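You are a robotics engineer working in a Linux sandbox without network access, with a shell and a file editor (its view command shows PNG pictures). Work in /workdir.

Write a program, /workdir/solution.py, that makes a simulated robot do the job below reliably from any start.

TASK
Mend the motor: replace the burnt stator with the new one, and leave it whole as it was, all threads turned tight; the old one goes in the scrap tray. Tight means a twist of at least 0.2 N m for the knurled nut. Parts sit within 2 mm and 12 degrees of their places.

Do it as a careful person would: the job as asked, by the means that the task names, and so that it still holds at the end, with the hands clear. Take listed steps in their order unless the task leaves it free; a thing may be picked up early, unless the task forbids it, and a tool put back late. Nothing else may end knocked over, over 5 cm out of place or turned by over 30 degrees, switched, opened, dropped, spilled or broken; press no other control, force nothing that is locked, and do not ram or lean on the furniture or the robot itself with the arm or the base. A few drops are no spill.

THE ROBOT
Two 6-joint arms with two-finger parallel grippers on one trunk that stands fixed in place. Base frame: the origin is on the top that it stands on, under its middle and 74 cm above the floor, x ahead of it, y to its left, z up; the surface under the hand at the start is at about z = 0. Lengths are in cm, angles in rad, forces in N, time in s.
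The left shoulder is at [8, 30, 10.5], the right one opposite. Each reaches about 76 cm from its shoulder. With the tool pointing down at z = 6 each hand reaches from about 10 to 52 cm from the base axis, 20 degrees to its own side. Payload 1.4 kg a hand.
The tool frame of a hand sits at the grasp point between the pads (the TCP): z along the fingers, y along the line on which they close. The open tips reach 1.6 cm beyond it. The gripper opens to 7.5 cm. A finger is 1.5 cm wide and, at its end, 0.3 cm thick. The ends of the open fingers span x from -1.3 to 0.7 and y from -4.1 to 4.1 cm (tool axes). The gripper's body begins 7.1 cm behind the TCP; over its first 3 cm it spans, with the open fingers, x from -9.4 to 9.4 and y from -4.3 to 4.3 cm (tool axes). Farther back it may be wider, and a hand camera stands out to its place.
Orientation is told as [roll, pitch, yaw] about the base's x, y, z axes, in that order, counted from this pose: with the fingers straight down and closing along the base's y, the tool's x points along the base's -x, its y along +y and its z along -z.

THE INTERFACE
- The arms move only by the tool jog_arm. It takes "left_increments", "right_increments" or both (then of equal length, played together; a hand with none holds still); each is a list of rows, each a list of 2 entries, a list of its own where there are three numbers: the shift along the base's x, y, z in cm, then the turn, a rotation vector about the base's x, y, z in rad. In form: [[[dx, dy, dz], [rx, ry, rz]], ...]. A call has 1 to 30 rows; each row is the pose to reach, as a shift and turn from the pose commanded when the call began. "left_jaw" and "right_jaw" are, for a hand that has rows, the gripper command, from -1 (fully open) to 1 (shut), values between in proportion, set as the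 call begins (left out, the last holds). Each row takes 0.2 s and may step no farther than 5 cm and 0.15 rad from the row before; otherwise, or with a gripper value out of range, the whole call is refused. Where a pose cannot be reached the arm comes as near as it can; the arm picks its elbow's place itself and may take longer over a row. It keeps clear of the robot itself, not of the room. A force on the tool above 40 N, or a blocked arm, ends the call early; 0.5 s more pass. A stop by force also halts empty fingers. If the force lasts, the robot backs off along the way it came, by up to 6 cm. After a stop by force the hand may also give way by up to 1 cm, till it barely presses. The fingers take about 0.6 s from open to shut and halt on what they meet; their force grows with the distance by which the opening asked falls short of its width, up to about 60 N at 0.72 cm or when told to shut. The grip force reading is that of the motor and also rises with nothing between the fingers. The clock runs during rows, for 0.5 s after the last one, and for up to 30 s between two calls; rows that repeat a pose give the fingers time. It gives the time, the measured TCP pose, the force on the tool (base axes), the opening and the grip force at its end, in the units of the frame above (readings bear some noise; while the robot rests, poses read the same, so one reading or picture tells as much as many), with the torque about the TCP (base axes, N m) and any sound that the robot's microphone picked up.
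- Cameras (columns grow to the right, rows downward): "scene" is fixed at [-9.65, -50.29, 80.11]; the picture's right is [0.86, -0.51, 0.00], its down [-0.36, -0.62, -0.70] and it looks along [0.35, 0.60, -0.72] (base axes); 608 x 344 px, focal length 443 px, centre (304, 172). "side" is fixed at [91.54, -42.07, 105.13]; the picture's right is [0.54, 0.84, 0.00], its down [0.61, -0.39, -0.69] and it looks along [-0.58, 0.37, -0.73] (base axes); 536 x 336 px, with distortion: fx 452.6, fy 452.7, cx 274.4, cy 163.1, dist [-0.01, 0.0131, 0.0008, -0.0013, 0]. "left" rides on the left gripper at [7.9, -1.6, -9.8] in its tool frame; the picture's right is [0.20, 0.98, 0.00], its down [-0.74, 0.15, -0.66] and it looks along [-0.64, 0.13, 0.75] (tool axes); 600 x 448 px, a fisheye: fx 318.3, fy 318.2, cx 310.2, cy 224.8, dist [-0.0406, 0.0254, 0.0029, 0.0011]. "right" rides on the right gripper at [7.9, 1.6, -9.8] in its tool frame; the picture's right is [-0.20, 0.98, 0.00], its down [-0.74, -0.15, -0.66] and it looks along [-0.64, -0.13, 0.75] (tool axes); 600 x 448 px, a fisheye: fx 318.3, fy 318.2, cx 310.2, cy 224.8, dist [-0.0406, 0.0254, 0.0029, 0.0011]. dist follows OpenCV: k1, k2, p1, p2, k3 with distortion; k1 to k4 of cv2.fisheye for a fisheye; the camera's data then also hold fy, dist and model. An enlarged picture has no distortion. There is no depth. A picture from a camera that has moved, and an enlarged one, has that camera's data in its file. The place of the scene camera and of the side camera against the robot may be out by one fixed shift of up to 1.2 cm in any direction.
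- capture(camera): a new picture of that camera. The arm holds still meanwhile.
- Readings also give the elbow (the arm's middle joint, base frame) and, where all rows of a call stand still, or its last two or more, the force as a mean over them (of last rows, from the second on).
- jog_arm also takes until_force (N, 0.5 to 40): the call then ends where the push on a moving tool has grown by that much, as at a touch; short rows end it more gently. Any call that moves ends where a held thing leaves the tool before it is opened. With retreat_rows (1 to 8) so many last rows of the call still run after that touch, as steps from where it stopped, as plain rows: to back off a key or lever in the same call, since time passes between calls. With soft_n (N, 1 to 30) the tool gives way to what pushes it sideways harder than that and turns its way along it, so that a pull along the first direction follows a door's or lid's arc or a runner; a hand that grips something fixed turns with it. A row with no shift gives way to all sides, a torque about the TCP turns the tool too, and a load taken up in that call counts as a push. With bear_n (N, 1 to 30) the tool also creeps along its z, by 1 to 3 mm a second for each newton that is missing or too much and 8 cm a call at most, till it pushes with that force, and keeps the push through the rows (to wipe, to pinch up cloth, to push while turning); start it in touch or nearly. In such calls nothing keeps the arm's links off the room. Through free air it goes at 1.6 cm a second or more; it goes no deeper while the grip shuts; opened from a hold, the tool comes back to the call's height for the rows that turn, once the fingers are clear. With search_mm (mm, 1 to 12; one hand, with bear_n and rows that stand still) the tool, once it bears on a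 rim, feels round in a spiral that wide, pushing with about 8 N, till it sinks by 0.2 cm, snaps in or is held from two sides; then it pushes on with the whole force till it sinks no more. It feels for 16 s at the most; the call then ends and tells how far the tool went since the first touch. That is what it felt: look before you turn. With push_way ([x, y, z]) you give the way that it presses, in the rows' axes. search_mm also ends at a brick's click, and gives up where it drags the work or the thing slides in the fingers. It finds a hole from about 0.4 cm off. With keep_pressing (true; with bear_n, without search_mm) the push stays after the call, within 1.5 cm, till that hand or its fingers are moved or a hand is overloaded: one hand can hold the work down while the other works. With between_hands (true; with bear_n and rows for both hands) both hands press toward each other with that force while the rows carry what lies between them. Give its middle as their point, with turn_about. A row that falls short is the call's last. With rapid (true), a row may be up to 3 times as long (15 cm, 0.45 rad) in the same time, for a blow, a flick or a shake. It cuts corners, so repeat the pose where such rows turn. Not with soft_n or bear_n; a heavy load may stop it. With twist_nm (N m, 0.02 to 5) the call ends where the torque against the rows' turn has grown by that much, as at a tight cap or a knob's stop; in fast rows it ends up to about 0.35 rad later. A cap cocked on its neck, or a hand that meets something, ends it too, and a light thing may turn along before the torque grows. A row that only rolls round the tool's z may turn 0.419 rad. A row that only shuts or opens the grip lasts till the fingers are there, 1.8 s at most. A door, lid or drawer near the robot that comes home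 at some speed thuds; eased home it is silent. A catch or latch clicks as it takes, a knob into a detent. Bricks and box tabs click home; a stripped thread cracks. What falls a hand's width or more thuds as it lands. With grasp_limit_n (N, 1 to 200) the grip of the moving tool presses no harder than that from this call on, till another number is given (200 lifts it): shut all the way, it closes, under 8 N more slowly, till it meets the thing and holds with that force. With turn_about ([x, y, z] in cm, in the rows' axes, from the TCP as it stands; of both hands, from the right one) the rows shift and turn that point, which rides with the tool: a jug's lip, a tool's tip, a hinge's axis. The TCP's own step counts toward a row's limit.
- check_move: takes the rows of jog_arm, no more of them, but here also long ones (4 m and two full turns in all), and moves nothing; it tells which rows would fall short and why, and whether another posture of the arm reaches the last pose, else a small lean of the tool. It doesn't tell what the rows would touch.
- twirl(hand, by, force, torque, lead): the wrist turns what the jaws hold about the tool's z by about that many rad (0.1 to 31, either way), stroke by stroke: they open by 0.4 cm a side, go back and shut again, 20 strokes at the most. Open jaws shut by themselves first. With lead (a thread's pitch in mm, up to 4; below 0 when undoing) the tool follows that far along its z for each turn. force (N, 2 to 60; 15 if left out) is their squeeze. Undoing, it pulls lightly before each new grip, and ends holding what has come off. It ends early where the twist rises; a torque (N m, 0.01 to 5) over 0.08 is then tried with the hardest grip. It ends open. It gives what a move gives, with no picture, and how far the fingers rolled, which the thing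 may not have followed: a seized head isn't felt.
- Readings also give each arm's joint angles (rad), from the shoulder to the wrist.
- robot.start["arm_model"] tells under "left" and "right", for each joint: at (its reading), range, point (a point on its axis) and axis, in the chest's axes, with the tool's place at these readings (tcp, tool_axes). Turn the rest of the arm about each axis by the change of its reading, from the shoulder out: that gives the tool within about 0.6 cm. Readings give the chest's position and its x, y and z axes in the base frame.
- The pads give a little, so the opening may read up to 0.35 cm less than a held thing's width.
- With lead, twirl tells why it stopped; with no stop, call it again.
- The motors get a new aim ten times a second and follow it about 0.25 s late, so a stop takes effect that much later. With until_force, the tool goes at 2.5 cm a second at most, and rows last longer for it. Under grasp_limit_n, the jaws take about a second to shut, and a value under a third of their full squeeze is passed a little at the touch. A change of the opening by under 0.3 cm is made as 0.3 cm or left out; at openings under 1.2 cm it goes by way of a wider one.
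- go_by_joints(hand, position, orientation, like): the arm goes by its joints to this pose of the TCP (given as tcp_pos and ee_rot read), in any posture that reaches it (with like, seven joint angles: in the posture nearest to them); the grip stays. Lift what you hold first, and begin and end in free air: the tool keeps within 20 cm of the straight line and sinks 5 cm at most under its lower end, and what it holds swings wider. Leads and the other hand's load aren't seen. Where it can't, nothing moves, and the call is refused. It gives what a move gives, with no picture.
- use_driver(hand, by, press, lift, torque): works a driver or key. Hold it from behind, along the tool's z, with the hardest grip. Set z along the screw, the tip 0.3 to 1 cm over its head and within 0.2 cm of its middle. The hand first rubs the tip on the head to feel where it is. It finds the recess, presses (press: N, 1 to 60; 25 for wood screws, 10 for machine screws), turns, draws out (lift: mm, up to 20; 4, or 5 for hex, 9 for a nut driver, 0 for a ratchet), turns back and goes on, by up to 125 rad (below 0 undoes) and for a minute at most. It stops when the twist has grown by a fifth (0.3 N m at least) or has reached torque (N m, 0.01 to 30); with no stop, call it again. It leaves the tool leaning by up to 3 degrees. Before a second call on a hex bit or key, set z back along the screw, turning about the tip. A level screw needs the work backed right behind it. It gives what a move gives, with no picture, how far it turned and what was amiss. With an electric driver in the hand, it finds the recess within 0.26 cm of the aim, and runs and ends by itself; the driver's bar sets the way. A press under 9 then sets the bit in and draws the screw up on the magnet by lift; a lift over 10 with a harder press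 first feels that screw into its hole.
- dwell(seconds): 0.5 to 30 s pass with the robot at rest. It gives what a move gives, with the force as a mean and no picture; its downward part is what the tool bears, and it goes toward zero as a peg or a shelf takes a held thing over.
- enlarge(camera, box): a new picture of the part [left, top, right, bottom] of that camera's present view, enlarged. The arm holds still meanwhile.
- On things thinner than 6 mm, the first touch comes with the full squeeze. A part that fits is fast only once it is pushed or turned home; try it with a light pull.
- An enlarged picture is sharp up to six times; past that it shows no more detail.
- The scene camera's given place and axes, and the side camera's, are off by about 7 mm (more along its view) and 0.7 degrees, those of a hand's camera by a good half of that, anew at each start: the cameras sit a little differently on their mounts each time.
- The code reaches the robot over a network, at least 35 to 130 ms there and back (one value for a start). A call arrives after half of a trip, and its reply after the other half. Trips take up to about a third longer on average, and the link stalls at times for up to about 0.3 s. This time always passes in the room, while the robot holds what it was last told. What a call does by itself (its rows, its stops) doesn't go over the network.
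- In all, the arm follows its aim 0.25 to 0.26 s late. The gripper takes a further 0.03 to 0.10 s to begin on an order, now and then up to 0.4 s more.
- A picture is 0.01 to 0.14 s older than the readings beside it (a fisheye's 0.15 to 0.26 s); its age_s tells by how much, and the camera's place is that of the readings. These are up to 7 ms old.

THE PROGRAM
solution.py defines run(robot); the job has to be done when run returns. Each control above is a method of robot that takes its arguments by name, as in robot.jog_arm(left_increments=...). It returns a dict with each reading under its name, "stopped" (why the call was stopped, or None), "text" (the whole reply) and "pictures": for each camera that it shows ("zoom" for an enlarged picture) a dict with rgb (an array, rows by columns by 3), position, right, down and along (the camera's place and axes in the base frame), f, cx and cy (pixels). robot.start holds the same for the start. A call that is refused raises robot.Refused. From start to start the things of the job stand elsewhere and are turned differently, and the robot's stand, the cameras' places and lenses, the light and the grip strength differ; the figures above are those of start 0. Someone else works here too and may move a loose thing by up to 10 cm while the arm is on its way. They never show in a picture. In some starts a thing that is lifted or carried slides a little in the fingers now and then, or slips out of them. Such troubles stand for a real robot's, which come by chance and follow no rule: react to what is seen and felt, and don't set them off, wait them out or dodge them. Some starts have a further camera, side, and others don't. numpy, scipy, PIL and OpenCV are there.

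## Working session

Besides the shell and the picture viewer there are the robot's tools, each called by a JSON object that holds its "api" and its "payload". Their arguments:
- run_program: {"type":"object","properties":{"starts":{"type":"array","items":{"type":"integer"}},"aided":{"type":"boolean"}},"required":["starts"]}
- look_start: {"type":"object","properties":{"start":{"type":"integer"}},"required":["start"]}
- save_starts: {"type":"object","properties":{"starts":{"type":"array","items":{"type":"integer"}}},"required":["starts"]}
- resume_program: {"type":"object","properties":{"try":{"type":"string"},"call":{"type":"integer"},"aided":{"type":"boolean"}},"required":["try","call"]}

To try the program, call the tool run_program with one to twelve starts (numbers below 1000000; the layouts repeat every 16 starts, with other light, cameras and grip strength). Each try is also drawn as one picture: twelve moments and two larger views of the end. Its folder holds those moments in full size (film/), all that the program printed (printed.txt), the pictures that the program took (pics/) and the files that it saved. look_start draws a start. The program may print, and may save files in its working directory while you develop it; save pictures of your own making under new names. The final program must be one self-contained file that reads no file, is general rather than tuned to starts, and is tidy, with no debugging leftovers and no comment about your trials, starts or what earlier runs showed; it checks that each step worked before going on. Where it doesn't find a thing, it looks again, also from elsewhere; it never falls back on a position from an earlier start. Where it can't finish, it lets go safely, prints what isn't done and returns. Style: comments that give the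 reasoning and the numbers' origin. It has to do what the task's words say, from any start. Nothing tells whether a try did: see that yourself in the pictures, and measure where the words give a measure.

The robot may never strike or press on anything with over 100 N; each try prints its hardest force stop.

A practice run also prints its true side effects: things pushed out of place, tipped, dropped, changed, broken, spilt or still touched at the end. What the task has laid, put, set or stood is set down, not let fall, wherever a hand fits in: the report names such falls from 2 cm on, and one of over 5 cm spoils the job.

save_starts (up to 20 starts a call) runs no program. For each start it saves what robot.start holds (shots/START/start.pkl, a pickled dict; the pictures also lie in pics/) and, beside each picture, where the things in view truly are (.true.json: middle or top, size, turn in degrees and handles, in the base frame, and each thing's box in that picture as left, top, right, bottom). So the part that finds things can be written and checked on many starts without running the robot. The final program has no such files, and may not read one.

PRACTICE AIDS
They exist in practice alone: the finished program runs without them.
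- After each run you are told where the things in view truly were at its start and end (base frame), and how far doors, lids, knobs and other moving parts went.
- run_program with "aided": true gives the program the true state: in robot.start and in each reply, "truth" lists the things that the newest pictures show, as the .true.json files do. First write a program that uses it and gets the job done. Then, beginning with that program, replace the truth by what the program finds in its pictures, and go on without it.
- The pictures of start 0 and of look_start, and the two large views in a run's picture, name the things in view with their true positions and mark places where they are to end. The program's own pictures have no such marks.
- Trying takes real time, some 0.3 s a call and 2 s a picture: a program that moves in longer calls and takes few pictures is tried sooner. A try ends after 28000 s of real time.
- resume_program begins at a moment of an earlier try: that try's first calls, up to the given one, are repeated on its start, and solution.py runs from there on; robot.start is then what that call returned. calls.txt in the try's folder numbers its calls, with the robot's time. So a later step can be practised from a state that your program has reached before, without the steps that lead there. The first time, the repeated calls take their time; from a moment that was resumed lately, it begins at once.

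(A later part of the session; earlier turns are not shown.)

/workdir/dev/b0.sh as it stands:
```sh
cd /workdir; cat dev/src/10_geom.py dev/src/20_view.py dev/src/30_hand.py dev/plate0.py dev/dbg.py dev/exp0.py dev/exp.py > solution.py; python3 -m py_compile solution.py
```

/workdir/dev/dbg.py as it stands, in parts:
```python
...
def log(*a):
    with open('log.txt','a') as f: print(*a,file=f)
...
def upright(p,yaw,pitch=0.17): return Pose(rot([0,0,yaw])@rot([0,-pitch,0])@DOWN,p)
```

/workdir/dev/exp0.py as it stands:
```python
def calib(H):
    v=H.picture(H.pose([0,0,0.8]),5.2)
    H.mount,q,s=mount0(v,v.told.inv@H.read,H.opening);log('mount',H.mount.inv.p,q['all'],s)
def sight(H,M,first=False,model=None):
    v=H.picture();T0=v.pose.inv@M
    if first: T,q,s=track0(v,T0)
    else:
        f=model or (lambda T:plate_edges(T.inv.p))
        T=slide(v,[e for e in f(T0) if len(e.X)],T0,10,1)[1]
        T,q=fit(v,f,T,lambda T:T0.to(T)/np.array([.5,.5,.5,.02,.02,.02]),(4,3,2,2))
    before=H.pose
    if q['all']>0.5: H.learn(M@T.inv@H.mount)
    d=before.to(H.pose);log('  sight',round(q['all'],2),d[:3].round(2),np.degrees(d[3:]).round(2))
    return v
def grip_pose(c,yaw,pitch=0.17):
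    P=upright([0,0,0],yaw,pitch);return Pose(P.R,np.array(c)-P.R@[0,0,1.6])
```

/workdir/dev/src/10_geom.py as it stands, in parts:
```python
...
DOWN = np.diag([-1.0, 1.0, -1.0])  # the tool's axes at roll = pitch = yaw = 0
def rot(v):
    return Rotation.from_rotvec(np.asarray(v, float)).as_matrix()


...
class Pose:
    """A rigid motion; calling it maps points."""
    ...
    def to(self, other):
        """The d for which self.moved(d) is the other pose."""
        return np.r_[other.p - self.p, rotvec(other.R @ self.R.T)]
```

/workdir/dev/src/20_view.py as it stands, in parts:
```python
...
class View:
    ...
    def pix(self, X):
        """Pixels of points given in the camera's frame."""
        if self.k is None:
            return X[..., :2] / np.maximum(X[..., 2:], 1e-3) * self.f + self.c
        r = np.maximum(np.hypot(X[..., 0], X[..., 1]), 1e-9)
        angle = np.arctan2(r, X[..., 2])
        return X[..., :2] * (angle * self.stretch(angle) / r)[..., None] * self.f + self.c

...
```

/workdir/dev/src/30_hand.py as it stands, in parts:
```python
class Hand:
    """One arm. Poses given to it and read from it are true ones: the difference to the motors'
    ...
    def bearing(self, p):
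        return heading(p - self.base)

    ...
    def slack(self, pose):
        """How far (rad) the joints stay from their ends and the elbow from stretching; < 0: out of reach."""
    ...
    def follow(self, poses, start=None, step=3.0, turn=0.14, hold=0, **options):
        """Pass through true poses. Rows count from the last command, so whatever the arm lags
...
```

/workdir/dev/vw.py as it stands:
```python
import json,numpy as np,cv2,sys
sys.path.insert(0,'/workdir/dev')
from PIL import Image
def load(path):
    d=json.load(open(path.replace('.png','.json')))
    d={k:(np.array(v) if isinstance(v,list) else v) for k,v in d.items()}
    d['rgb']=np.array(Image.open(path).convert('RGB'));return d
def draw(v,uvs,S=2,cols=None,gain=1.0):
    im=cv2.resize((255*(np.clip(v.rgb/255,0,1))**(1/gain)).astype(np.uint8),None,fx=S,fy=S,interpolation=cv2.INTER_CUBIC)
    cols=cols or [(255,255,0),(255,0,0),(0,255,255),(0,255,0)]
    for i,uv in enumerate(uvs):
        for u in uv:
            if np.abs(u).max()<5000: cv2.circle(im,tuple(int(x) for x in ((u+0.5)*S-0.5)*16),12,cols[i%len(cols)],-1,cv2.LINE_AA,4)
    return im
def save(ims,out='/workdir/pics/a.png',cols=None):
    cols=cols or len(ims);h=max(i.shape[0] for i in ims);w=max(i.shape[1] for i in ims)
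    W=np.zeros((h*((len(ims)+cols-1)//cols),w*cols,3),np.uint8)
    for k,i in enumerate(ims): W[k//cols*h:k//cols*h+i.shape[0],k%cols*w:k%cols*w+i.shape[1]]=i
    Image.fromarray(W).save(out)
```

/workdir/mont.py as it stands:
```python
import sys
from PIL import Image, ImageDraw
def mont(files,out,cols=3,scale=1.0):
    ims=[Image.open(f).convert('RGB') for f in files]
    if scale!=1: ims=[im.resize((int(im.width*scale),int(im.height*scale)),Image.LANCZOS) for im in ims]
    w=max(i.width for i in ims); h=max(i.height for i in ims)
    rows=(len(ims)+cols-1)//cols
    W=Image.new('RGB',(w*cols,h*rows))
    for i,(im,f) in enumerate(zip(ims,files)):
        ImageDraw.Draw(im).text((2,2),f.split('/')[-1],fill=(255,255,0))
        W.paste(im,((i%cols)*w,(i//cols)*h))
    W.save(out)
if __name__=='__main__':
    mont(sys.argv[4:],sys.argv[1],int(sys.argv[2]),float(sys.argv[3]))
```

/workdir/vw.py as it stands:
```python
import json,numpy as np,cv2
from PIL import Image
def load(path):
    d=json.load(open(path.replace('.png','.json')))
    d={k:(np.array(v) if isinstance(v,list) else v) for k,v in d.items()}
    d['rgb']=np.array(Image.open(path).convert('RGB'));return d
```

View /workdir/pics/a.png

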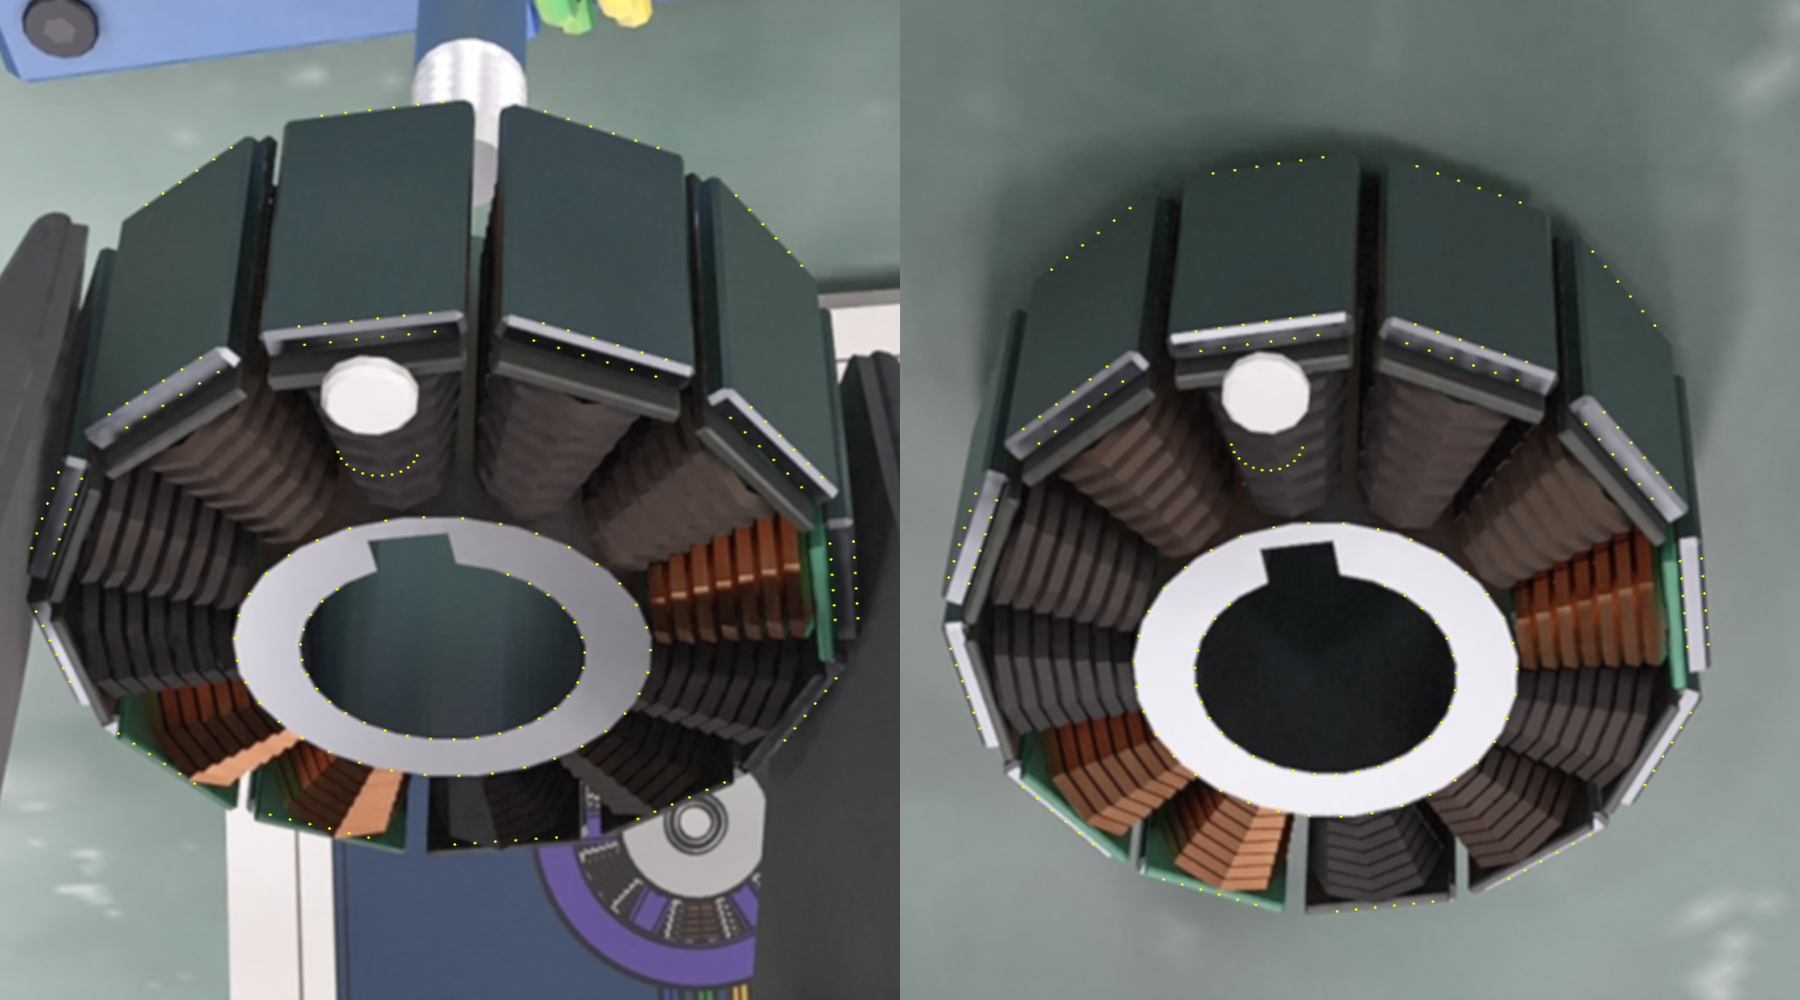

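```bash
cd /workdir/dev && python3 ba6.py "tz=1.9,bz=0.25,ir=2.22,dx=2.0,dz=2.15,dr=0.22" "(9,7,5,4,3,2,2)"; cd ..; python3 mont.py pics/a.png 4 0.78 $(for i in $(seq 0 15); do ls shots/$i/pics/*scene.png; done)
```

```text
{'R': 1.17, 'ri': 0.802, 'tr': 2.33, 'tz': 1.904, 'bz': 0.243, 'ir': 2.203, 'dr': 0.241, 'dz': 2.187, 'dx': 2.045}
[36.123 18.064  4.293] [ -0.164   0.48  179.28 ]
[36.19  18.036  4.314] [  -0.83     0.581 -179.993]
[36.158 17.955 11.812] [  0.156   0.956 179.626]
[24.148  5.691  0.266] [  0.651   0.49  148.37 ]
```

View /workdir/pics/a.png

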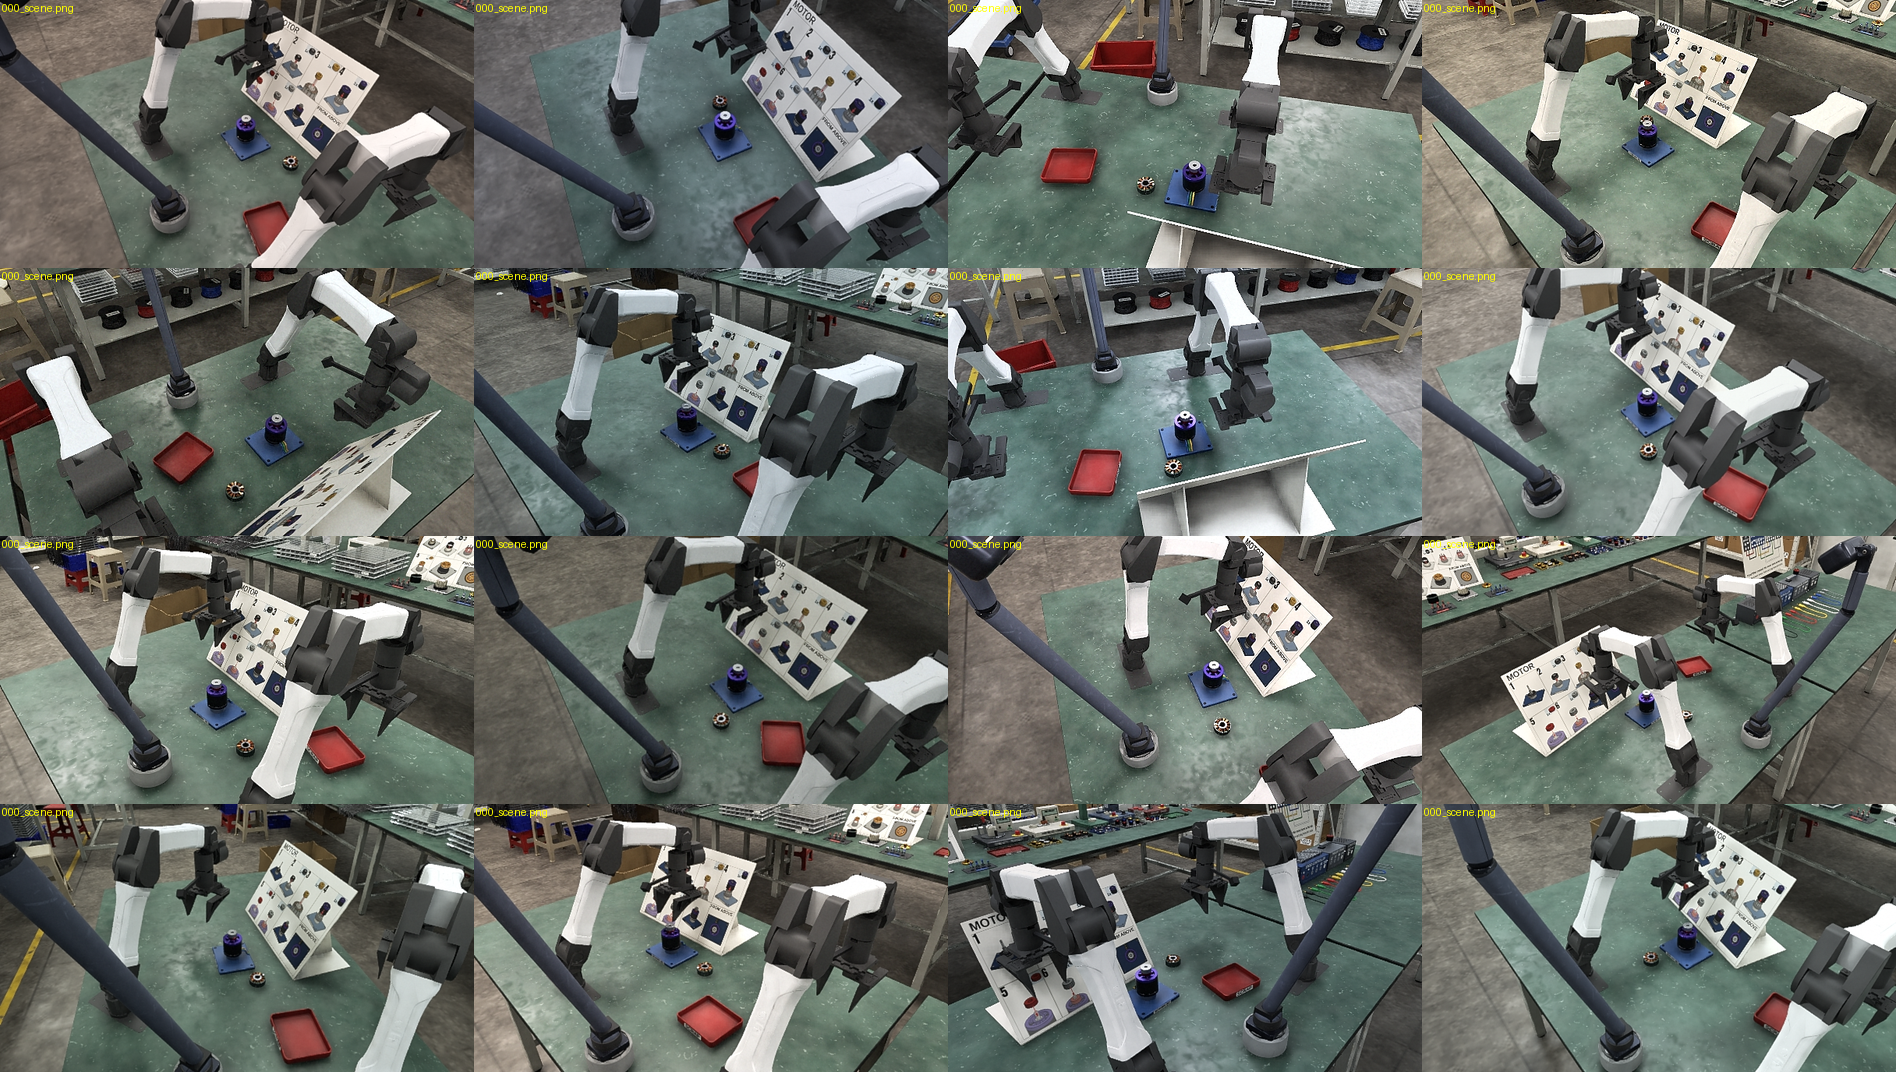

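```bash
cd /workdir
cat > dev/an3.py <<'EOF'
from vw import *
import pickle,glob,time
exec(''.join(open('/workdir/dev/src/'+f).read() for f in('10_geom.py','20_view.py','30_hand.py')))
np.set_printoptions(suppress=True,linewidth=200,precision=2)
for n in range(16):
    T={}
    for f in glob.glob(f'/workdir/shots/{n}/pics/*.true.json'):
        d=json.load(open(f));d=d if isinstance(d,list) else d.get('things',d)
        for t in d: T[t['name']]=t
    if n==0: print(T.keys(),T[[k for k in T if 'leaf' in k][0]])
    g=lambda s:next((t for k,t in T.items() if s in k),None)
    f=lambda t:(f"{t['centre'][0]:.0f},{t['centre'][1]:.0f} y{t['yaw']}" if t else '-')
    s=g('new');m=g('nut');r=lambda t,y:round(np.hypot(t['centre'][0]-6,t['centre'][1]-y)) if t else 0
    print(n,'motor',f(m),'rL',r(m,30),'| new',f(s),'rL',r(s,30),'rR',r(s,-30),'| tray',f(g('tray')),'rR',r(g('tray'),-30),'| leaf',f(g('leaf')))
class R: start=pickle.load(open('/workdir/shots/2/start.pkl','rb'))
L=Hand(R,'left');print(L.limits.T)
t=time.time()
for pitch in(0.17,0.3,0.45,0.65):
  for dy in(0,0.8,1.5):
    row=[]
    for r in(20,24,28,32,36,40,44,48,52,56):
        zs=[z for z in np.arange(1,26,1.0) if L.slack(Pose(rot([0,0,dy])@rot([0,-pitch,0])@DOWN,[6+r,30,z]))>0.03]
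        row.append(f'{zs[0]:.0f}-{zs[-1]:.0f}' if zs else '-')
    print(pitch,dy,row)
print(time.time()-t)
EOF
cd dev && python3 an3.py
```

```text
dict_keys(['new stator', 'brass spacer', 'purple rotor bell', 'red collar', 'knurled nut', 'burnt stator', 'mend scrap', 'leaflet', 'scrap tray']) {'name': 'leaflet', 'centre': [54.0, 15.5, 13.3], 'size': [42.0, 19.3, 26.5], 'yaw': -86.0, 'tilt': 0, 'foot_top_z': [0.0, 26.5], 'box': [-46, 101, 375, 551]}
0 motor 31,13 y-90.0 rL 30 | new 38,-2 y-40.0 rL 45 rR 42 | tray 20,-17 y-101.0 rR 19 | leaf 54,16 y-86.0
1 motor 31,13 y-90.0 rL 30 | new 36,25 y-179.0 rL 30 rR 62 | tray 28,-16 y2.0 rR 26 | leaf 56,10 y-91.0
2 motor 36,18 y-90.0 rL 32 | new 38,6 y-178.0 rL 40 rR 48 | tray 36,-16 y-79.0 rR 33 | leaf 57,33 y-93.0
3 motor 36,18 y-90.0 rL 32 | new 45,28 y-99.0 rL 39 rR 70 | tray 29,-18 y-77.0 rR 26 | leaf 61,24 y-90.0
4 motor 31,13 y-90.0 rL 30 | new 38,-5 y112.0 rL 47 rR 41 | tray 22,-11 y-73.0 rR 25 | leaf 55,10 y-85.0
5 motor 36,18 y-90.0 rL 32 | new 37,5 y90.0 rL 40 rR 47 | tray 38,-10 y-8.0 rR 37 | leaf 56,24 y-91.0
6 motor 36,18 y-90.0 rL 32 | new 45,12 y69.0 rL 43 rR 58 | tray 41,-7 y162.0 rR 42 | leaf 61,23 y-90.0
7 motor 36,8 y-90.0 rL 37 | new 28,-4 y121.0 rL 40 rR 34 | tray 38,-26 y-70.0 rR 32 | leaf 54,22 y-89.0
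8 motor 26,8 y-90.0 rL 30 | new 21,-10 y140.0 rL 42 rR 26 | tray 38,-24 y-110.0 rR 32 | leaf 49,14 y-97.0
9 motor 31,13 y-90.0 rL 30 | new 21,6 y-82.0 rL 29 rR 39 | tray 31,-9 y-125.0 rR 32 | leaf 56,20 y-89.0
10 motor 26,13 y-90.0 rL 26 | new 23,-1 y-91.0 rL 36 rR 33 | tray 32,-22 y-98.0 rR 27 | leaf 47,26 y-85.0
11 motor 36,18 y-90.0 rL 32 | new 24,10 y-47.0 rL 27 rR 43 | tray 43,-17 y-112.0 rR 39 | leaf 56,36 y-84.0
12 motor 38,16 y-135.0 rL 35 | new 33,4 y61.0 rL 37 rR 43 | tray 21,-13 y-138.0 rR 23 | leaf 60,5 y-131.0
13 motor 36,23 y-90.0 rL 31 | new 37,9 y-120.0 rL 37 rR 49 | tray 23,-7 y-92.0 rR 29 | leaf 55,32 y-89.0
14 motor 31,8 y-90.0 rL 33 | new 38,-9 y-130.0 rL 50 rR 39 | tray 19,-12 y-101.0 rR 22 | leaf 50,18 y-88.0
15 motor 36,18 y-90.0 rL 32 | new 25,21 y-124.0 rL 21 rR 54 | tray 38,-18 y-80.0 rR 35 | leaf 56,22 y-101.0
[[-2.58 -1.54  0.03 -1.54  0.03 -2.06]
 [ 3.02  2.06  3.05  1.54  3.11  2.06]]
0.17 0 ['1-20', '1-20', '1-20', '1-20', '1-18', '1-16', '1-13', '1-8', '-', '-']
0.17 0.8 ['1-19', '1-19', '1-19', '1-19', '1-17', '1-15', '1-12', '1-7', '-', '-']
0.17 1.5 ['1-16', '1-17', '1-17', '1-16', '1-15', '1-13', '1-10', '1-6', '-', '-']
0.3 0 ['1-23', '1-23', '1-24', '1-23', '1-22', '1-20', '1-18', '1-14', '1-6', '-']
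0.3 0.8 ['1-20', '1-21', '1-21', '1-21', '1-20', '1-18', '1-16', '1-12', '1-4', '-']
0.3 1.5 ['1-16', '1-16', '1-17', '1-16', '1-15', '1-13', '1-10', '1-6', '-', '-']
0.45 0 ['1-25', '1-25', '1-25', '1-25', '1-25', '1-25', '1-23', '1-19', '1-14', '1-6']
0.45 0.8 ['1-22', '1-23', '1-24', '1-24', '1-23', '1-22', '1-19', '1-16', '1-10', '-']
0.45 1.5 ['1-15', '1-16', '1-16', '1-16', '1-15', '1-13', '1-10', '1-6', '-', '-']
0.65 0 ['1-25', '1-25', '1-25', '1-25', '1-25', '1-25', '1-25', '1-25', '1-22', '1-16']
0.65 0.8 ['1-24', '1-25', '1-25', '1-25', '1-25', '1-25', '1-24', '1-21', '1-16', '1-9']
0.65 1.5 ['1-12', '1-14', '1-14', '1-14', '1-14', '1-12', '1-10', '1-5', '-', '-']
7.382079839706421
```

```bash
cd /workdir && cp dev/exp.py dev/exp_disassembly.py && cat > dev/exp.py <<'EOF'
def run(robot):
    L=Hand(robot,'left');first=True
    def ok(P):
        nonlocal first
        mid=Pose(P.R,P.p*[1,1,0]+[0,0,13]);rows=[L.read.to(mid),L.read.to(P)]
        r=robot.check_move(left_increments=[[list(map(float,d[:3])),list(map(float,d[3:]))] for d in rows])
        if first: log({k:v for k,v in r.items() if k not in('pictures','truth')});first=False
        return r['text']
    for b in(-1.3,0,1.0):
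      for pitch,dy in((0.17,0),(0.17,0.8),(0.17,-0.8),(0.17,1.57),(0.17,-1.57),(0.55,0)):
        if b and dy: continue
        row=[]
        for r in(11,13,15,17,19,21,23):
            t=ok(grip_pose([6+r*np.cos(b),30+r*np.sin(b),0.25],b+dy,pitch));row.append('x' if 'short' in t and 'body' in t else '?' if 'short by' in t else '.')
            if r==11 and not dy and not b: log(t[:400])
        log(b,pitch,dy,''.join(row))
    for x,y in((14,0),(18,0),(22,0),(14,8),(10,10),(14,-6),(18,-8)):
        log(x,y,ok(grip_pose([x,y,0.25],L.bearing(np.array([x,y,0]))))[:150])
EOF
sh dev/b0.sh
```

```text
(no output)
```

{"api": "run_program", "payload": {"starts": [2], "aided": true}}

```text
start 2: the program ran to its end; ended at 7 s after 77 calls; force stops 0; side effects: none; picture: runs/009_start2/film.png
truly, at the start (base frame, cm): new stator middle [37.8, 5.7, 1.1], turned -178.0 degrees; brass spacer middle [36.0, 18.0, 7.0], turned -90.0 degrees; purple rotor bell middle [36.0, 18.0, 6.1], turned -90.0 degrees; red collar middle [36.0, 18.0, 8.7], turned -90.0 degrees; knurled nut middle [36.0, 18.0, 9.8], turned -90.0 degrees; burnt stator middle [36.0, 18.0, 5.4], turned -90.0 degrees; mend scrap top [35.7, -16.4, 0.4], turned -79.0 degrees; leaflet middle [57.1, 33.0, 13.3], turned -93.0 degrees; scrap tray middle [35.7, -16.4, 1.1], turned -79.0 degrees
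truly, at the end (base frame, cm): new stator middle [37.8, 5.7, 1.1], turned -178.0 degrees; brass spacer middle [36.0, 18.0, 7.0], turned -90.0 degrees; purple rotor bell middle [36.0, 18.0, 6.1], turned -90.0 degrees; red collar middle [36.0, 18.0, 8.7], turned -90.0 degrees; knurled nut middle [36.0, 18.0, 9.8], turned -90.0 degrees; burnt stator middle [36.0, 18.0, 5.4], turned -90.0 degrees; mend scrap top [35.7, -16.4, 0.4], turned -79.0 degrees; leaflet middle [57.1, 33.0, 13.3], turned -93.0 degrees; scrap tray middle [35.7, -16.4, 1.1], turned -79.0 degrees
```

```bash
cd /workdir && cut -c1-900 runs/009_start2/log.txt; python3 - <<'EOF'
import json,glob
for f in glob.glob('/workdir/shots/9/pics/*scene.true.json'):
    d=json.load(open(f));d=d if isinstance(d,list) else d.get('things',d)
    for t in d:
        if 'scrap' in t['name']: print(t)
EOF
```

```text
{'stopped': None, 'text': "left hand would fall short: row 2 (row 2: the arm would meet the robot's body; short by 9.4 cm and 0.0 rad; no clear posture reaches the last pose from here; it does with the tool turned by [0.454, -0.244, 0.07] rad about the base axes)", 'left hand would fall short': "row 2 (row 2: the arm would meet the robot's body; short by 9.4 cm and 0.0 rad; no clear posture reaches the last pose from here; it does with the tool turned by [0.454, -0.244, 0.07] rad about the base axes)"}
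-1.3 0.17 0 xxxx...
-1.3 0.55 0 xxxxxxx
left hand would fall short: row 2 (row 2: the arm would meet the robot's body; short by 10.1 cm and 0.0 rad; no clear posture reaches the last pose from here; it does with the tool turned by [0.367, 0.367, 0.07] rad about the base axes)
0 0.17 0 xxxx...
0 0.17 0.8 x......
0 0.17 -0.8 x......
0 0.17 1.57 xx.....
0 0.17 -1.57 xx.....
left hand would fall short: row 1, 2 (row 1: the arm would meet the robot's body; short by 3.5 cm and 0.087 rad; no clear posture reaches the last pose from here)
0 0.55 0 xxxxxx.
1.0 0.17 0 xxxx...
1.0 0.55 0 xxxxxx.
14 0 every row is in reach
18 0 every row is in reach
22 0 every row is in reach
14 8 every row is in reach
10 10 every row is in reach
14 -6 every row is in reach
18 -8 every row is in reach
{'name': 'mend scrap', 'top': [30.6, -9.0, 0.4], 'size': [12.4, 10.4], 'yaw': -125.0}
{'name': 'scrap tray', 'centre': [30.6, -9.0, 1.1], 'size': [13.0, 11.0, 2.2], 'yaw': -125.0, 'tilt': 0, 'foot_top_z': [0.0, 2.2], 'box': [368, 237, 426, 297]}
```

```bash
cd /workdir && cat > dev/exp.py <<'EOF'
def run(robot):
    out={'start':robot.start}
    for side,s in(('left',1),('right',-1)):
        H=Hand(robot,side);D=out[side]=[]
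        def post(b,r=22,z=17): return upright(H.base+[r*np.cos(b),s*r*np.sin(b),z],s*b,0.1)
        H.follow([Pose(H.read.R,H.read.p+[-1,0,3]),post(0.7)],hold=1)
        c=H.mount([0,0,0.8]);u,v=H.lens.pix(c);half=H.lens.f[0]*5.2/np.linalg.norm(c)
        r=robot.enlarge(camera=side,box=[int(u-half),int(v-half),int(u+half),int(v+half)]);D.append(('mount',dict(H.reply,pictures=None),r['pictures']['zoom']))
        for b in(0.7,0.15,-0.4,-0.95):
            H.follow([post(b)],hold=1);r=robot.capture(camera=side);D.append((b,dict(H.reply,pictures=None),r['pictures'][side]))
        H.follow([post(-0.4),post(0.15),post(0.7)])
    out['scene']=robot.capture(camera='scene')
    _pk.dump(out,open('data.pkl','wb'))
EOF
sh dev/b0.sh
```

```text
(no output)
```

{"api": "run_program", "payload": {"starts": [100,101,102,103,104,106,107,108,110,111,112,115], "aided": true}}

```text
start 100: the program ran to its end; ended at 26 s after 23 calls; force stops 0; side effects: none; picture: runs/010_start100/film.png
truly, at the start (base frame, cm): new stator middle [38.2, -4.9, 1.1], turned 112.0 degrees; brass spacer middle [31.0, 13.0, 7.0], turned -90.0 degrees; purple rotor bell middle [31.0, 13.0, 6.1], turned -90.0 degrees; red collar middle [31.0, 13.0, 8.7], turned -90.0 degrees; knurled nut middle [31.0, 13.0, 9.8], turned -90.0 degrees; burnt stator middle [31.0, 13.0, 5.4], turned -90.0 degrees; mend scrap top [21.8, -10.7, 0.4], turned -73.0 degrees; leaflet middle [54.8, 9.5, 13.3], turned -85.0 degrees; scrap tray middle [21.8, -10.7, 1.1], turned -73.0 degrees
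truly, at the end (base frame, cm): new stator middle [38.2, -4.9, 1.1], turned 112.0 degrees; purple rotor bell middle [31.0, 13.0, 6.1], turned -90.0 degrees; red collar middle [31.0, 13.0, 8.7], turned -90.0 degrees; knurled nut middle [31.0, 13.0, 9.8], turned -90.0 degrees; burnt stator middle [31.0, 13.0, 5.4], turned -90.0 degrees; mend scrap top [21.8, -10.7, 0.4], turned -73.0 degrees; scrap tray middle [21.8, -10.7, 1.1], turned -73.0 degrees

start 101: the program ran to its end; ended at 24 s after 23 calls; force stops 0; side effects: none; picture: runs/010_start101/film.png
truly, at the start (base frame, cm): new stator middle [37.3, 4.8, 1.1], turned 90.0 degrees; brass spacer middle [36.0, 18.0, 7.0], turned -90.0 degrees; purple rotor bell middle [36.0, 18.0, 6.1], turned -90.0 degrees; red collar middle [36.0, 18.0, 8.7], turned -90.0 degrees; knurled nut middle [36.0, 18.0, 9.8], turned -90.0 degrees; burnt stator middle [36.0, 18.0, 5.4], turned -90.0 degrees; mend scrap top [37.9, -10.3, 0.4], turned -8.0 degrees; leaflet middle [56.2, 24.2, 13.3], turned -91.0 degrees; scrap tray middle [37.9, -10.3, 1.1], turned -8.0 degrees
truly, at the end (base frame, cm): new stator middle [37.3, 4.8, 1.1], turned 90.0 degrees; purple rotor bell middle [36.0, 18.0, 6.1], turned -90.0 degrees; red collar middle [36.0, 18.0, 8.7], turned -90.0 degrees; knurled nut middle [36.0, 18.0, 9.8], turned -90.0 degrees; burnt stator middle [36.0, 18.0, 5.4], turned -90.0 degrees; mend scrap top [37.9, -10.3, 0.4], turned -8.0 degrees; leaflet middle [56.2, 24.2, 13.3], turned -91.0 degrees; scrap tray middle [37.9, -10.3, 1.1], turned -8.0 degrees

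start 102: the program ran to its end; ended at 25 s after 23 calls; force stops 0; side effects: none; picture: runs/010_start102/film.png
truly, at the start (base frame, cm): new stator middle [45.3, 12.4, 1.1], turned 69.0 degrees; brass spacer middle [36.0, 18.0, 7.0], turned -90.0 degrees; purple rotor bell middle [36.0, 18.0, 6.1], turned -90.0 degrees; red collar middle [36.0, 18.0, 8.7], turned -90.0 degrees; knurled nut middle [36.0, 18.0, 9.8], turned -90.0 degrees; burnt stator middle [36.0, 18.0, 5.4], turned -90.0 degrees; mend scrap top [41.1, -7.0, 0.4], turned 162.0 degrees; leaflet middle [60.9, 23.0, 13.3], turned -90.0 degrees; scrap tray middle [41.1, -7.0, 1.1], turned 162.0 degrees
truly, at the end (base frame, cm): new stator middle [45.3, 12.4, 1.1], turned 69.0 degrees; purple rotor bell middle [36.0, 18.0, 6.1], turned -90.0 degrees; red collar middle [36.0, 18.0, 8.7], turned -90.0 degrees; knurled nut middle [36.0, 18.0, 9.8], turned -90.0 degrees; burnt stator middle [36.0, 18.0, 5.4], turned -90.0 degrees; mend scrap top [41.1, -7.0, 0.4], turned 162.0 degrees; leaflet middle [60.9, 23.0, 13.3], turned -90.0 degrees; scrap tray middle [41.1, -7.0, 1.1], turned 162.0 degrees

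start 103: the program ran to its end; ended at 23 s after 23 calls; force stops 0; side effects: none; picture: runs/010_start103/film.png
truly, at the start (base frame, cm): new stator middle [28.0, -3.6, 1.1], turned 121.0 degrees; purple rotor bell middle [36.0, 8.0, 6.1], turned -90.0 degrees; red collar middle [36.0, 8.0, 8.7], turned -90.0 degrees; knurled nut middle [36.0, 8.0, 9.8], turned -90.0 degrees; burnt stator middle [36.0, 8.0, 5.4], turned -90.0 degrees; mend scrap top [37.9, -26.4, 0.4], turned -70.0 degrees; scrap tray middle [37.9, -26.4, 1.1], turned -70.0 degrees; leaflet middle [54.0, 21.8, 13.3], turned -89.0 degrees
truly, at the end (base frame, cm): new stator middle [28.0, -3.6, 1.1], turned 121.0 degrees; purple rotor bell middle [36.0, 8.0, 6.1], turned -90.0 degrees; red collar middle [36.0, 8.0, 8.7], turned -90.0 degrees; knurled nut middle [36.0, 8.0, 9.8], turned -90.0 degrees; mend scrap top [37.9, -26.4, 0.4], turned -70.0 degrees; scrap tray middle [37.9, -26.4, 1.1], turned -70.0 degrees; leaflet middle [54.0, 21.8, 13.3], turned -89.0 degrees

start 104: the program ran to its end; ended at 24 s after 23 calls; force stops 0; side effects: none; picture: runs/010_start104/film.png
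truly, at the start (base frame, cm): new stator middle [21.4, -9.5, 1.1], turned 140.0 degrees; purple rotor bell middle [26.0, 8.0, 6.1], turned -90.0 degrees; red collar middle [26.0, 8.0, 8.7], turned -90.0 degrees; knurled nut middle [26.0, 8.0, 9.8], turned -90.0 degrees; burnt stator middle [26.0, 8.0, 5.4], turned -90.0 degrees; mend scrap top [37.5, -23.7, 0.4], turned -110.0 degrees; scrap tray middle [37.5, -23.7, 1.1], turned -110.0 degrees; leaflet middle [49.3, 13.6, 13.3], turned -97.0 degrees
truly, at the end (base frame, cm): new stator middle [21.4, -9.5, 1.1], turned 140.0 degrees; brass spacer middle [26.0, 8.0, 7.0], turned -90.0 degrees; purple rotor bell middle [26.0, 8.0, 6.1], turned -90.0 degrees; red collar middle [26.0, 8.0, 8.7], turned -90.0 degrees; knurled nut middle [26.0, 8.0, 9.8], turned -90.0 degrees; burnt stator middle [26.0, 8.0, 5.4], turned -90.0 degrees; mend scrap top [37.5, -23.7, 0.4], turned -110.0 degrees; scrap tray middle [37.5, -23.7, 1.1], turned -110.0 degrees; leaflet middle [49.3, 13.6, 13.3], turned -97.0 degrees

start 106: the program ran to its end; ended at 26 s after 23 calls; force stops 0; side effects: none; picture: runs/010_start106/film.png
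truly, at the start (base frame, cm): new stator middle [23.1, -1.2, 1.1], turned -91.0 degrees; brass spacer middle [26.0, 13.0, 7.0], turned -90.0 degrees; purple rotor bell middle [26.0, 13.0, 6.1], turned -90.0 degrees; red collar middle [26.0, 13.0, 8.7], turned -90.0 degrees; knurled nut middle [26.0, 13.0, 9.8], turned -90.0 degrees; burnt stator middle [26.0, 13.0, 5.4], turned -90.0 degrees; mend scrap top [31.6, -22.5, 0.4], turned -98.0 degrees; scrap tray middle [31.6, -22.5, 1.1], turned -98.0 degrees; leaflet middle [46.6, 26.0, 13.3], turned -85.0 degrees
truly, at the end (base frame, cm): new stator middle [23.1, -1.2, 1.1], turned -91.0 degrees; brass spacer middle [26.0, 13.0, 7.0], turned -90.0 degrees; purple rotor bell middle [26.0, 13.0, 6.1], turned -90.0 degrees; red collar middle [26.0, 13.0, 8.7], turned -90.0 degrees; knurled nut middle [26.0, 13.0, 9.8], turned -90.0 degrees; burnt stator middle [26.0, 13.0, 5.4], turned -90.0 degrees; mend scrap top [31.6, -22.5, 0.4], turned -98.0 degrees; scrap tray middle [31.6, -22.5, 1.1], turned -98.0 degrees; leaflet middle [46.6, 26.0, 13.3], turned -85.0 degrees

start 107: the program ran to its end; ended at 24 s after 23 calls; force stops 0; side effects: none; picture: runs/010_start107/film.png
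truly, at the start (base frame, cm): new stator middle [23.8, 9.5, 1.1], turned -47.0 degrees; brass spacer middle [36.0, 18.0, 7.0], turned -90.0 degrees; purple rotor bell middle [36.0, 18.0, 6.1], turned -90.0 degrees; red collar middle [36.0, 18.0, 8.7], turned -90.0 degrees; knurled nut middle [36.0, 18.0, 9.8], turned -90.0 degrees; burnt stator middle [36.0, 18.0, 5.4], turned -90.0 degrees; mend scrap top [42.7, -17.0, 0.4], turned -112.0 degrees; scrap tray middle [42.7, -17.0, 1.1], turned -112.0 degrees; leaflet middle [55.9, 36.4, 13.3], turned -84.0 degrees
truly, at the end (base frame, cm): new stator middle [23.8, 9.5, 1.1], turned -47.0 degrees; purple rotor bell middle [36.0, 18.0, 6.1], turned -90.0 degrees; red collar middle [36.0, 18.0, 8.7], turned -90.0 degrees; knurled nut middle [36.0, 18.0, 9.8], turned -90.0 degrees; burnt stator middle [36.0, 18.0, 5.4], turned -90.0 degrees; mend scrap top [42.7, -17.0, 0.4], turned -112.0 degrees; leaflet middle [55.9, 36.4, 13.3], turned -84.0 degrees; scrap tray middle [42.7, -17.0, 1.1], turned -112.0 degrees

start 108: the program ran to its end; ended at 25 s after 23 calls; force stops 0; side effects: none; picture: runs/010_start108/film.png
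truly, at the start (base frame, cm): new stator middle [32.8, 3.9, 1.1], turned 61.0 degrees; brass spacer middle [38.2, 15.6, 7.0], turned -135.0 degrees; purple rotor bell middle [38.2, 15.6, 6.1], turned -135.0 degrees; red collar middle [38.2, 15.6, 8.7], turned -135.0 degrees; knurled nut middle [38.2, 15.6, 9.8], turned -135.0 degrees; burnt stator middle [38.2, 15.6, 5.4], turned -135.0 degrees; mend scrap top [21.4, -13.4, 0.4], turned -138.0 degrees; scrap tray middle [21.4, -13.4, 1.1], turned -138.0 degrees; leaflet middle [59.7, 5.0, 13.3], turned -131.0 degrees
truly, at the end (base frame, cm): new stator middle [32.8, 3.9, 1.1], turned 61.0 degrees; purple rotor bell middle [38.2, 15.6, 6.1], turned -135.0 degrees; red collar middle [38.2, 15.6, 8.7], turned -135.0 degrees; knurled nut middle [38.2, 15.6, 9.8], turned -135.0 degrees; mend scrap top [21.4, -13.4, 0.4], turned -138.0 degrees; scrap tray middle [21.4, -13.4, 1.1], turned -138.0 degrees

start 110: the program ran to its end; ended at 25 s after 23 calls; force stops 0; side effects: none; picture: runs/010_start110/film.png
truly, at the start (base frame, cm): new stator middle [38.3, -8.6, 1.1], turned -130.0 degrees; brass spacer middle [31.0, 8.0, 7.0], turned -90.0 degrees; purple rotor bell middle [31.0, 8.0, 6.1], turned -90.0 degrees; red collar middle [31.0, 8.0, 8.7], turned -90.0 degrees; knurled nut middle [31.0, 8.0, 9.8], turned -90.0 degrees; burnt stator middle [31.0, 8.0, 5.4], turned -90.0 degrees; mend scrap top [19.0, -12.2, 0.4], turned -101.0 degrees; leaflet middle [49.8, 18.1, 13.3], turned -88.0 degrees; scrap tray middle [19.0, -12.2, 1.1], turned -101.0 degrees
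truly, at the end (base frame, cm): new stator middle [38.3, -8.6, 1.1], turned -130.0 degrees; purple rotor bell middle [31.0, 8.0, 6.1], turned -90.0 degrees; red collar middle [31.0, 8.0, 8.7], turned -90.0 degrees; knurled nut middle [31.0, 8.0, 9.8], turned -90.0 degrees; mend scrap top [19.0, -12.2, 0.4], turned -101.0 degrees; scrap tray middle [19.0, -12.2, 1.1], turned -101.0 degrees; leaflet middle [49.8, 18.1, 13.3], turned -88.0 degrees

start 111: the program ran to its end; ended at 25 s after 23 calls; force stops 0; side effects: none; picture: runs/010_start111/film.png
truly, at the start (base frame, cm): new stator middle [24.8, 21.0, 1.1], turned -124.0 degrees; brass spacer middle [36.0, 18.0, 7.0], turned -90.0 degrees; purple rotor bell middle [36.0, 18.0, 6.1], turned -90.0 degrees; red collar middle [36.0, 18.0, 8.7], turned -90.0 degrees; knurled nut middle [36.0, 18.0, 9.8], turned -90.0 degrees; burnt stator middle [36.0, 18.0, 5.4], turned -90.0 degrees; mend scrap top [38.2, -17.5, 0.4], turned -80.0 degrees; scrap tray middle [38.2, -17.5, 1.1], turned -80.0 degrees; leaflet middle [55.9, 21.9, 13.3], turned -101.0 degrees
truly, at the end (base frame, cm): new stator middle [24.8, 21.0, 1.1], turned -124.0 degrees; purple rotor bell middle [36.0, 18.0, 6.1], turned -90.0 degrees; red collar middle [36.0, 18.0, 8.7], turned -90.0 degrees; knurled nut middle [36.0, 18.0, 9.8], turned -90.0 degrees; mend scrap top [38.2, -17.5, 0.4], turned -80.0 degrees; scrap tray middle [38.2, -17.5, 1.1], turned -80.0 degrees; leaflet middle [55.9, 21.9, 13.3], turned -101.0 degrees

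start 112: the program ran to its end; ended at 25 s after 23 calls; force stops 0; side effects: none; picture: runs/010_start112/film.png
truly, at the start (base frame, cm): new stator middle [37.6, -2.0, 1.1], turned -40.0 degrees; brass spacer middle [31.0, 13.0, 7.0], turned -90.0 degrees; purple rotor bell middle [31.0, 13.0, 6.1], turned -90.0 degrees; red collar middle [31.0, 13.0, 8.7], turned -90.0 degrees; knurled nut middle [31.0, 13.0, 9.8], turned -90.0 degrees; burnt stator middle [31.0, 13.0, 5.4], turned -90.0 degrees; mend scrap top [20.3, -16.9, 0.4], turned -101.0 degrees; leaflet middle [54.0, 15.5, 13.3], turned -86.0 degrees; scrap tray middle [20.3, -16.9, 1.1], turned -101.0 degrees
truly, at the end (base frame, cm): new stator middle [37.6, -2.0, 1.1], turned -40.0 degrees; purple rotor bell middle [31.0, 13.0, 6.1], turned -90.0 degrees; red collar middle [31.0, 13.0, 8.7], turned -90.0 degrees; knurled nut middle [31.0, 13.0, 9.8], turned -90.0 degrees; burnt stator middle [31.0, 13.0, 5.4], turned -90.0 degrees; mend scrap top [20.3, -16.9, 0.4], turned -101.0 degrees; scrap tray middle [20.3, -16.9, 1.1], turned -101.0 degrees; leaflet middle [54.0, 15.5, 13.3], turned -86.0 degrees

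start 115: the program ran to its end; ended at 24 s after 23 calls; force stops 0; side effects: none; picture: runs/010_start115/film.png
truly, at the start (base frame, cm): new stator middle [44.8, 28.4, 1.1], turned -99.0 degrees; brass spacer middle [36.0, 18.0, 7.0], turned -90.0 degrees; purple rotor bell middle [36.0, 18.0, 6.1], turned -90.0 degrees; red collar middle [36.0, 18.0, 8.7], turned -90.0 degrees; knurled nut middle [36.0, 18.0, 9.8], turned -90.0 degrees; burnt stator middle [36.0, 18.0, 5.4], turned -90.0 degrees; mend scrap top [28.9, -17.6, 0.4], turned -77.0 degrees; scrap tray middle [28.9, -17.6, 1.1], turned -77.0 degrees; leaflet middle [61.2, 24.4, 13.3], turned -90.0 degrees
truly, at the end (base frame, cm): new stator middle [44.8, 28.4, 1.1], turned -99.0 degrees; purple rotor bell middle [36.0, 18.0, 6.1], turned -90.0 degrees; red collar middle [36.0, 18.0, 8.7], turned -90.0 degrees; knurled nut middle [36.0, 18.0, 9.8], turned -90.0 degrees; burnt stator middle [36.0, 18.0, 5.4], turned -90.0 degrees; mend scrap top [28.9, -17.6, 0.4], turned -77.0 degrees; scrap tray middle [28.9, -17.6, 1.1], turned -77.0 degrees; leaflet middle [61.2, 24.4, 13.3], turned -90.0 degrees
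```

```bash
cd /workdir/dev
cat > an4.py <<'EOF'
from vw import *
import pickle,glob,time
exec(''.join(open('/workdir/dev/src/'+f).read() for f in('10_geom.py','20_view.py','30_hand.py')))
ims=[]
for n in(100,106,110):
    d=pickle.load(open(f'/workdir/runs/010_start{n}/data.pkl','rb'))
    for tag,r,pic in d['left'][1:]+d['right'][3:4]: ims.append(cv2.resize(pic['rgb'],None,fx=0.62,fy=0.62,interpolation=cv2.INTER_AREA))
save(ims,cols=5)
EOF
python3 an4.py
```

```text
(no output)
```

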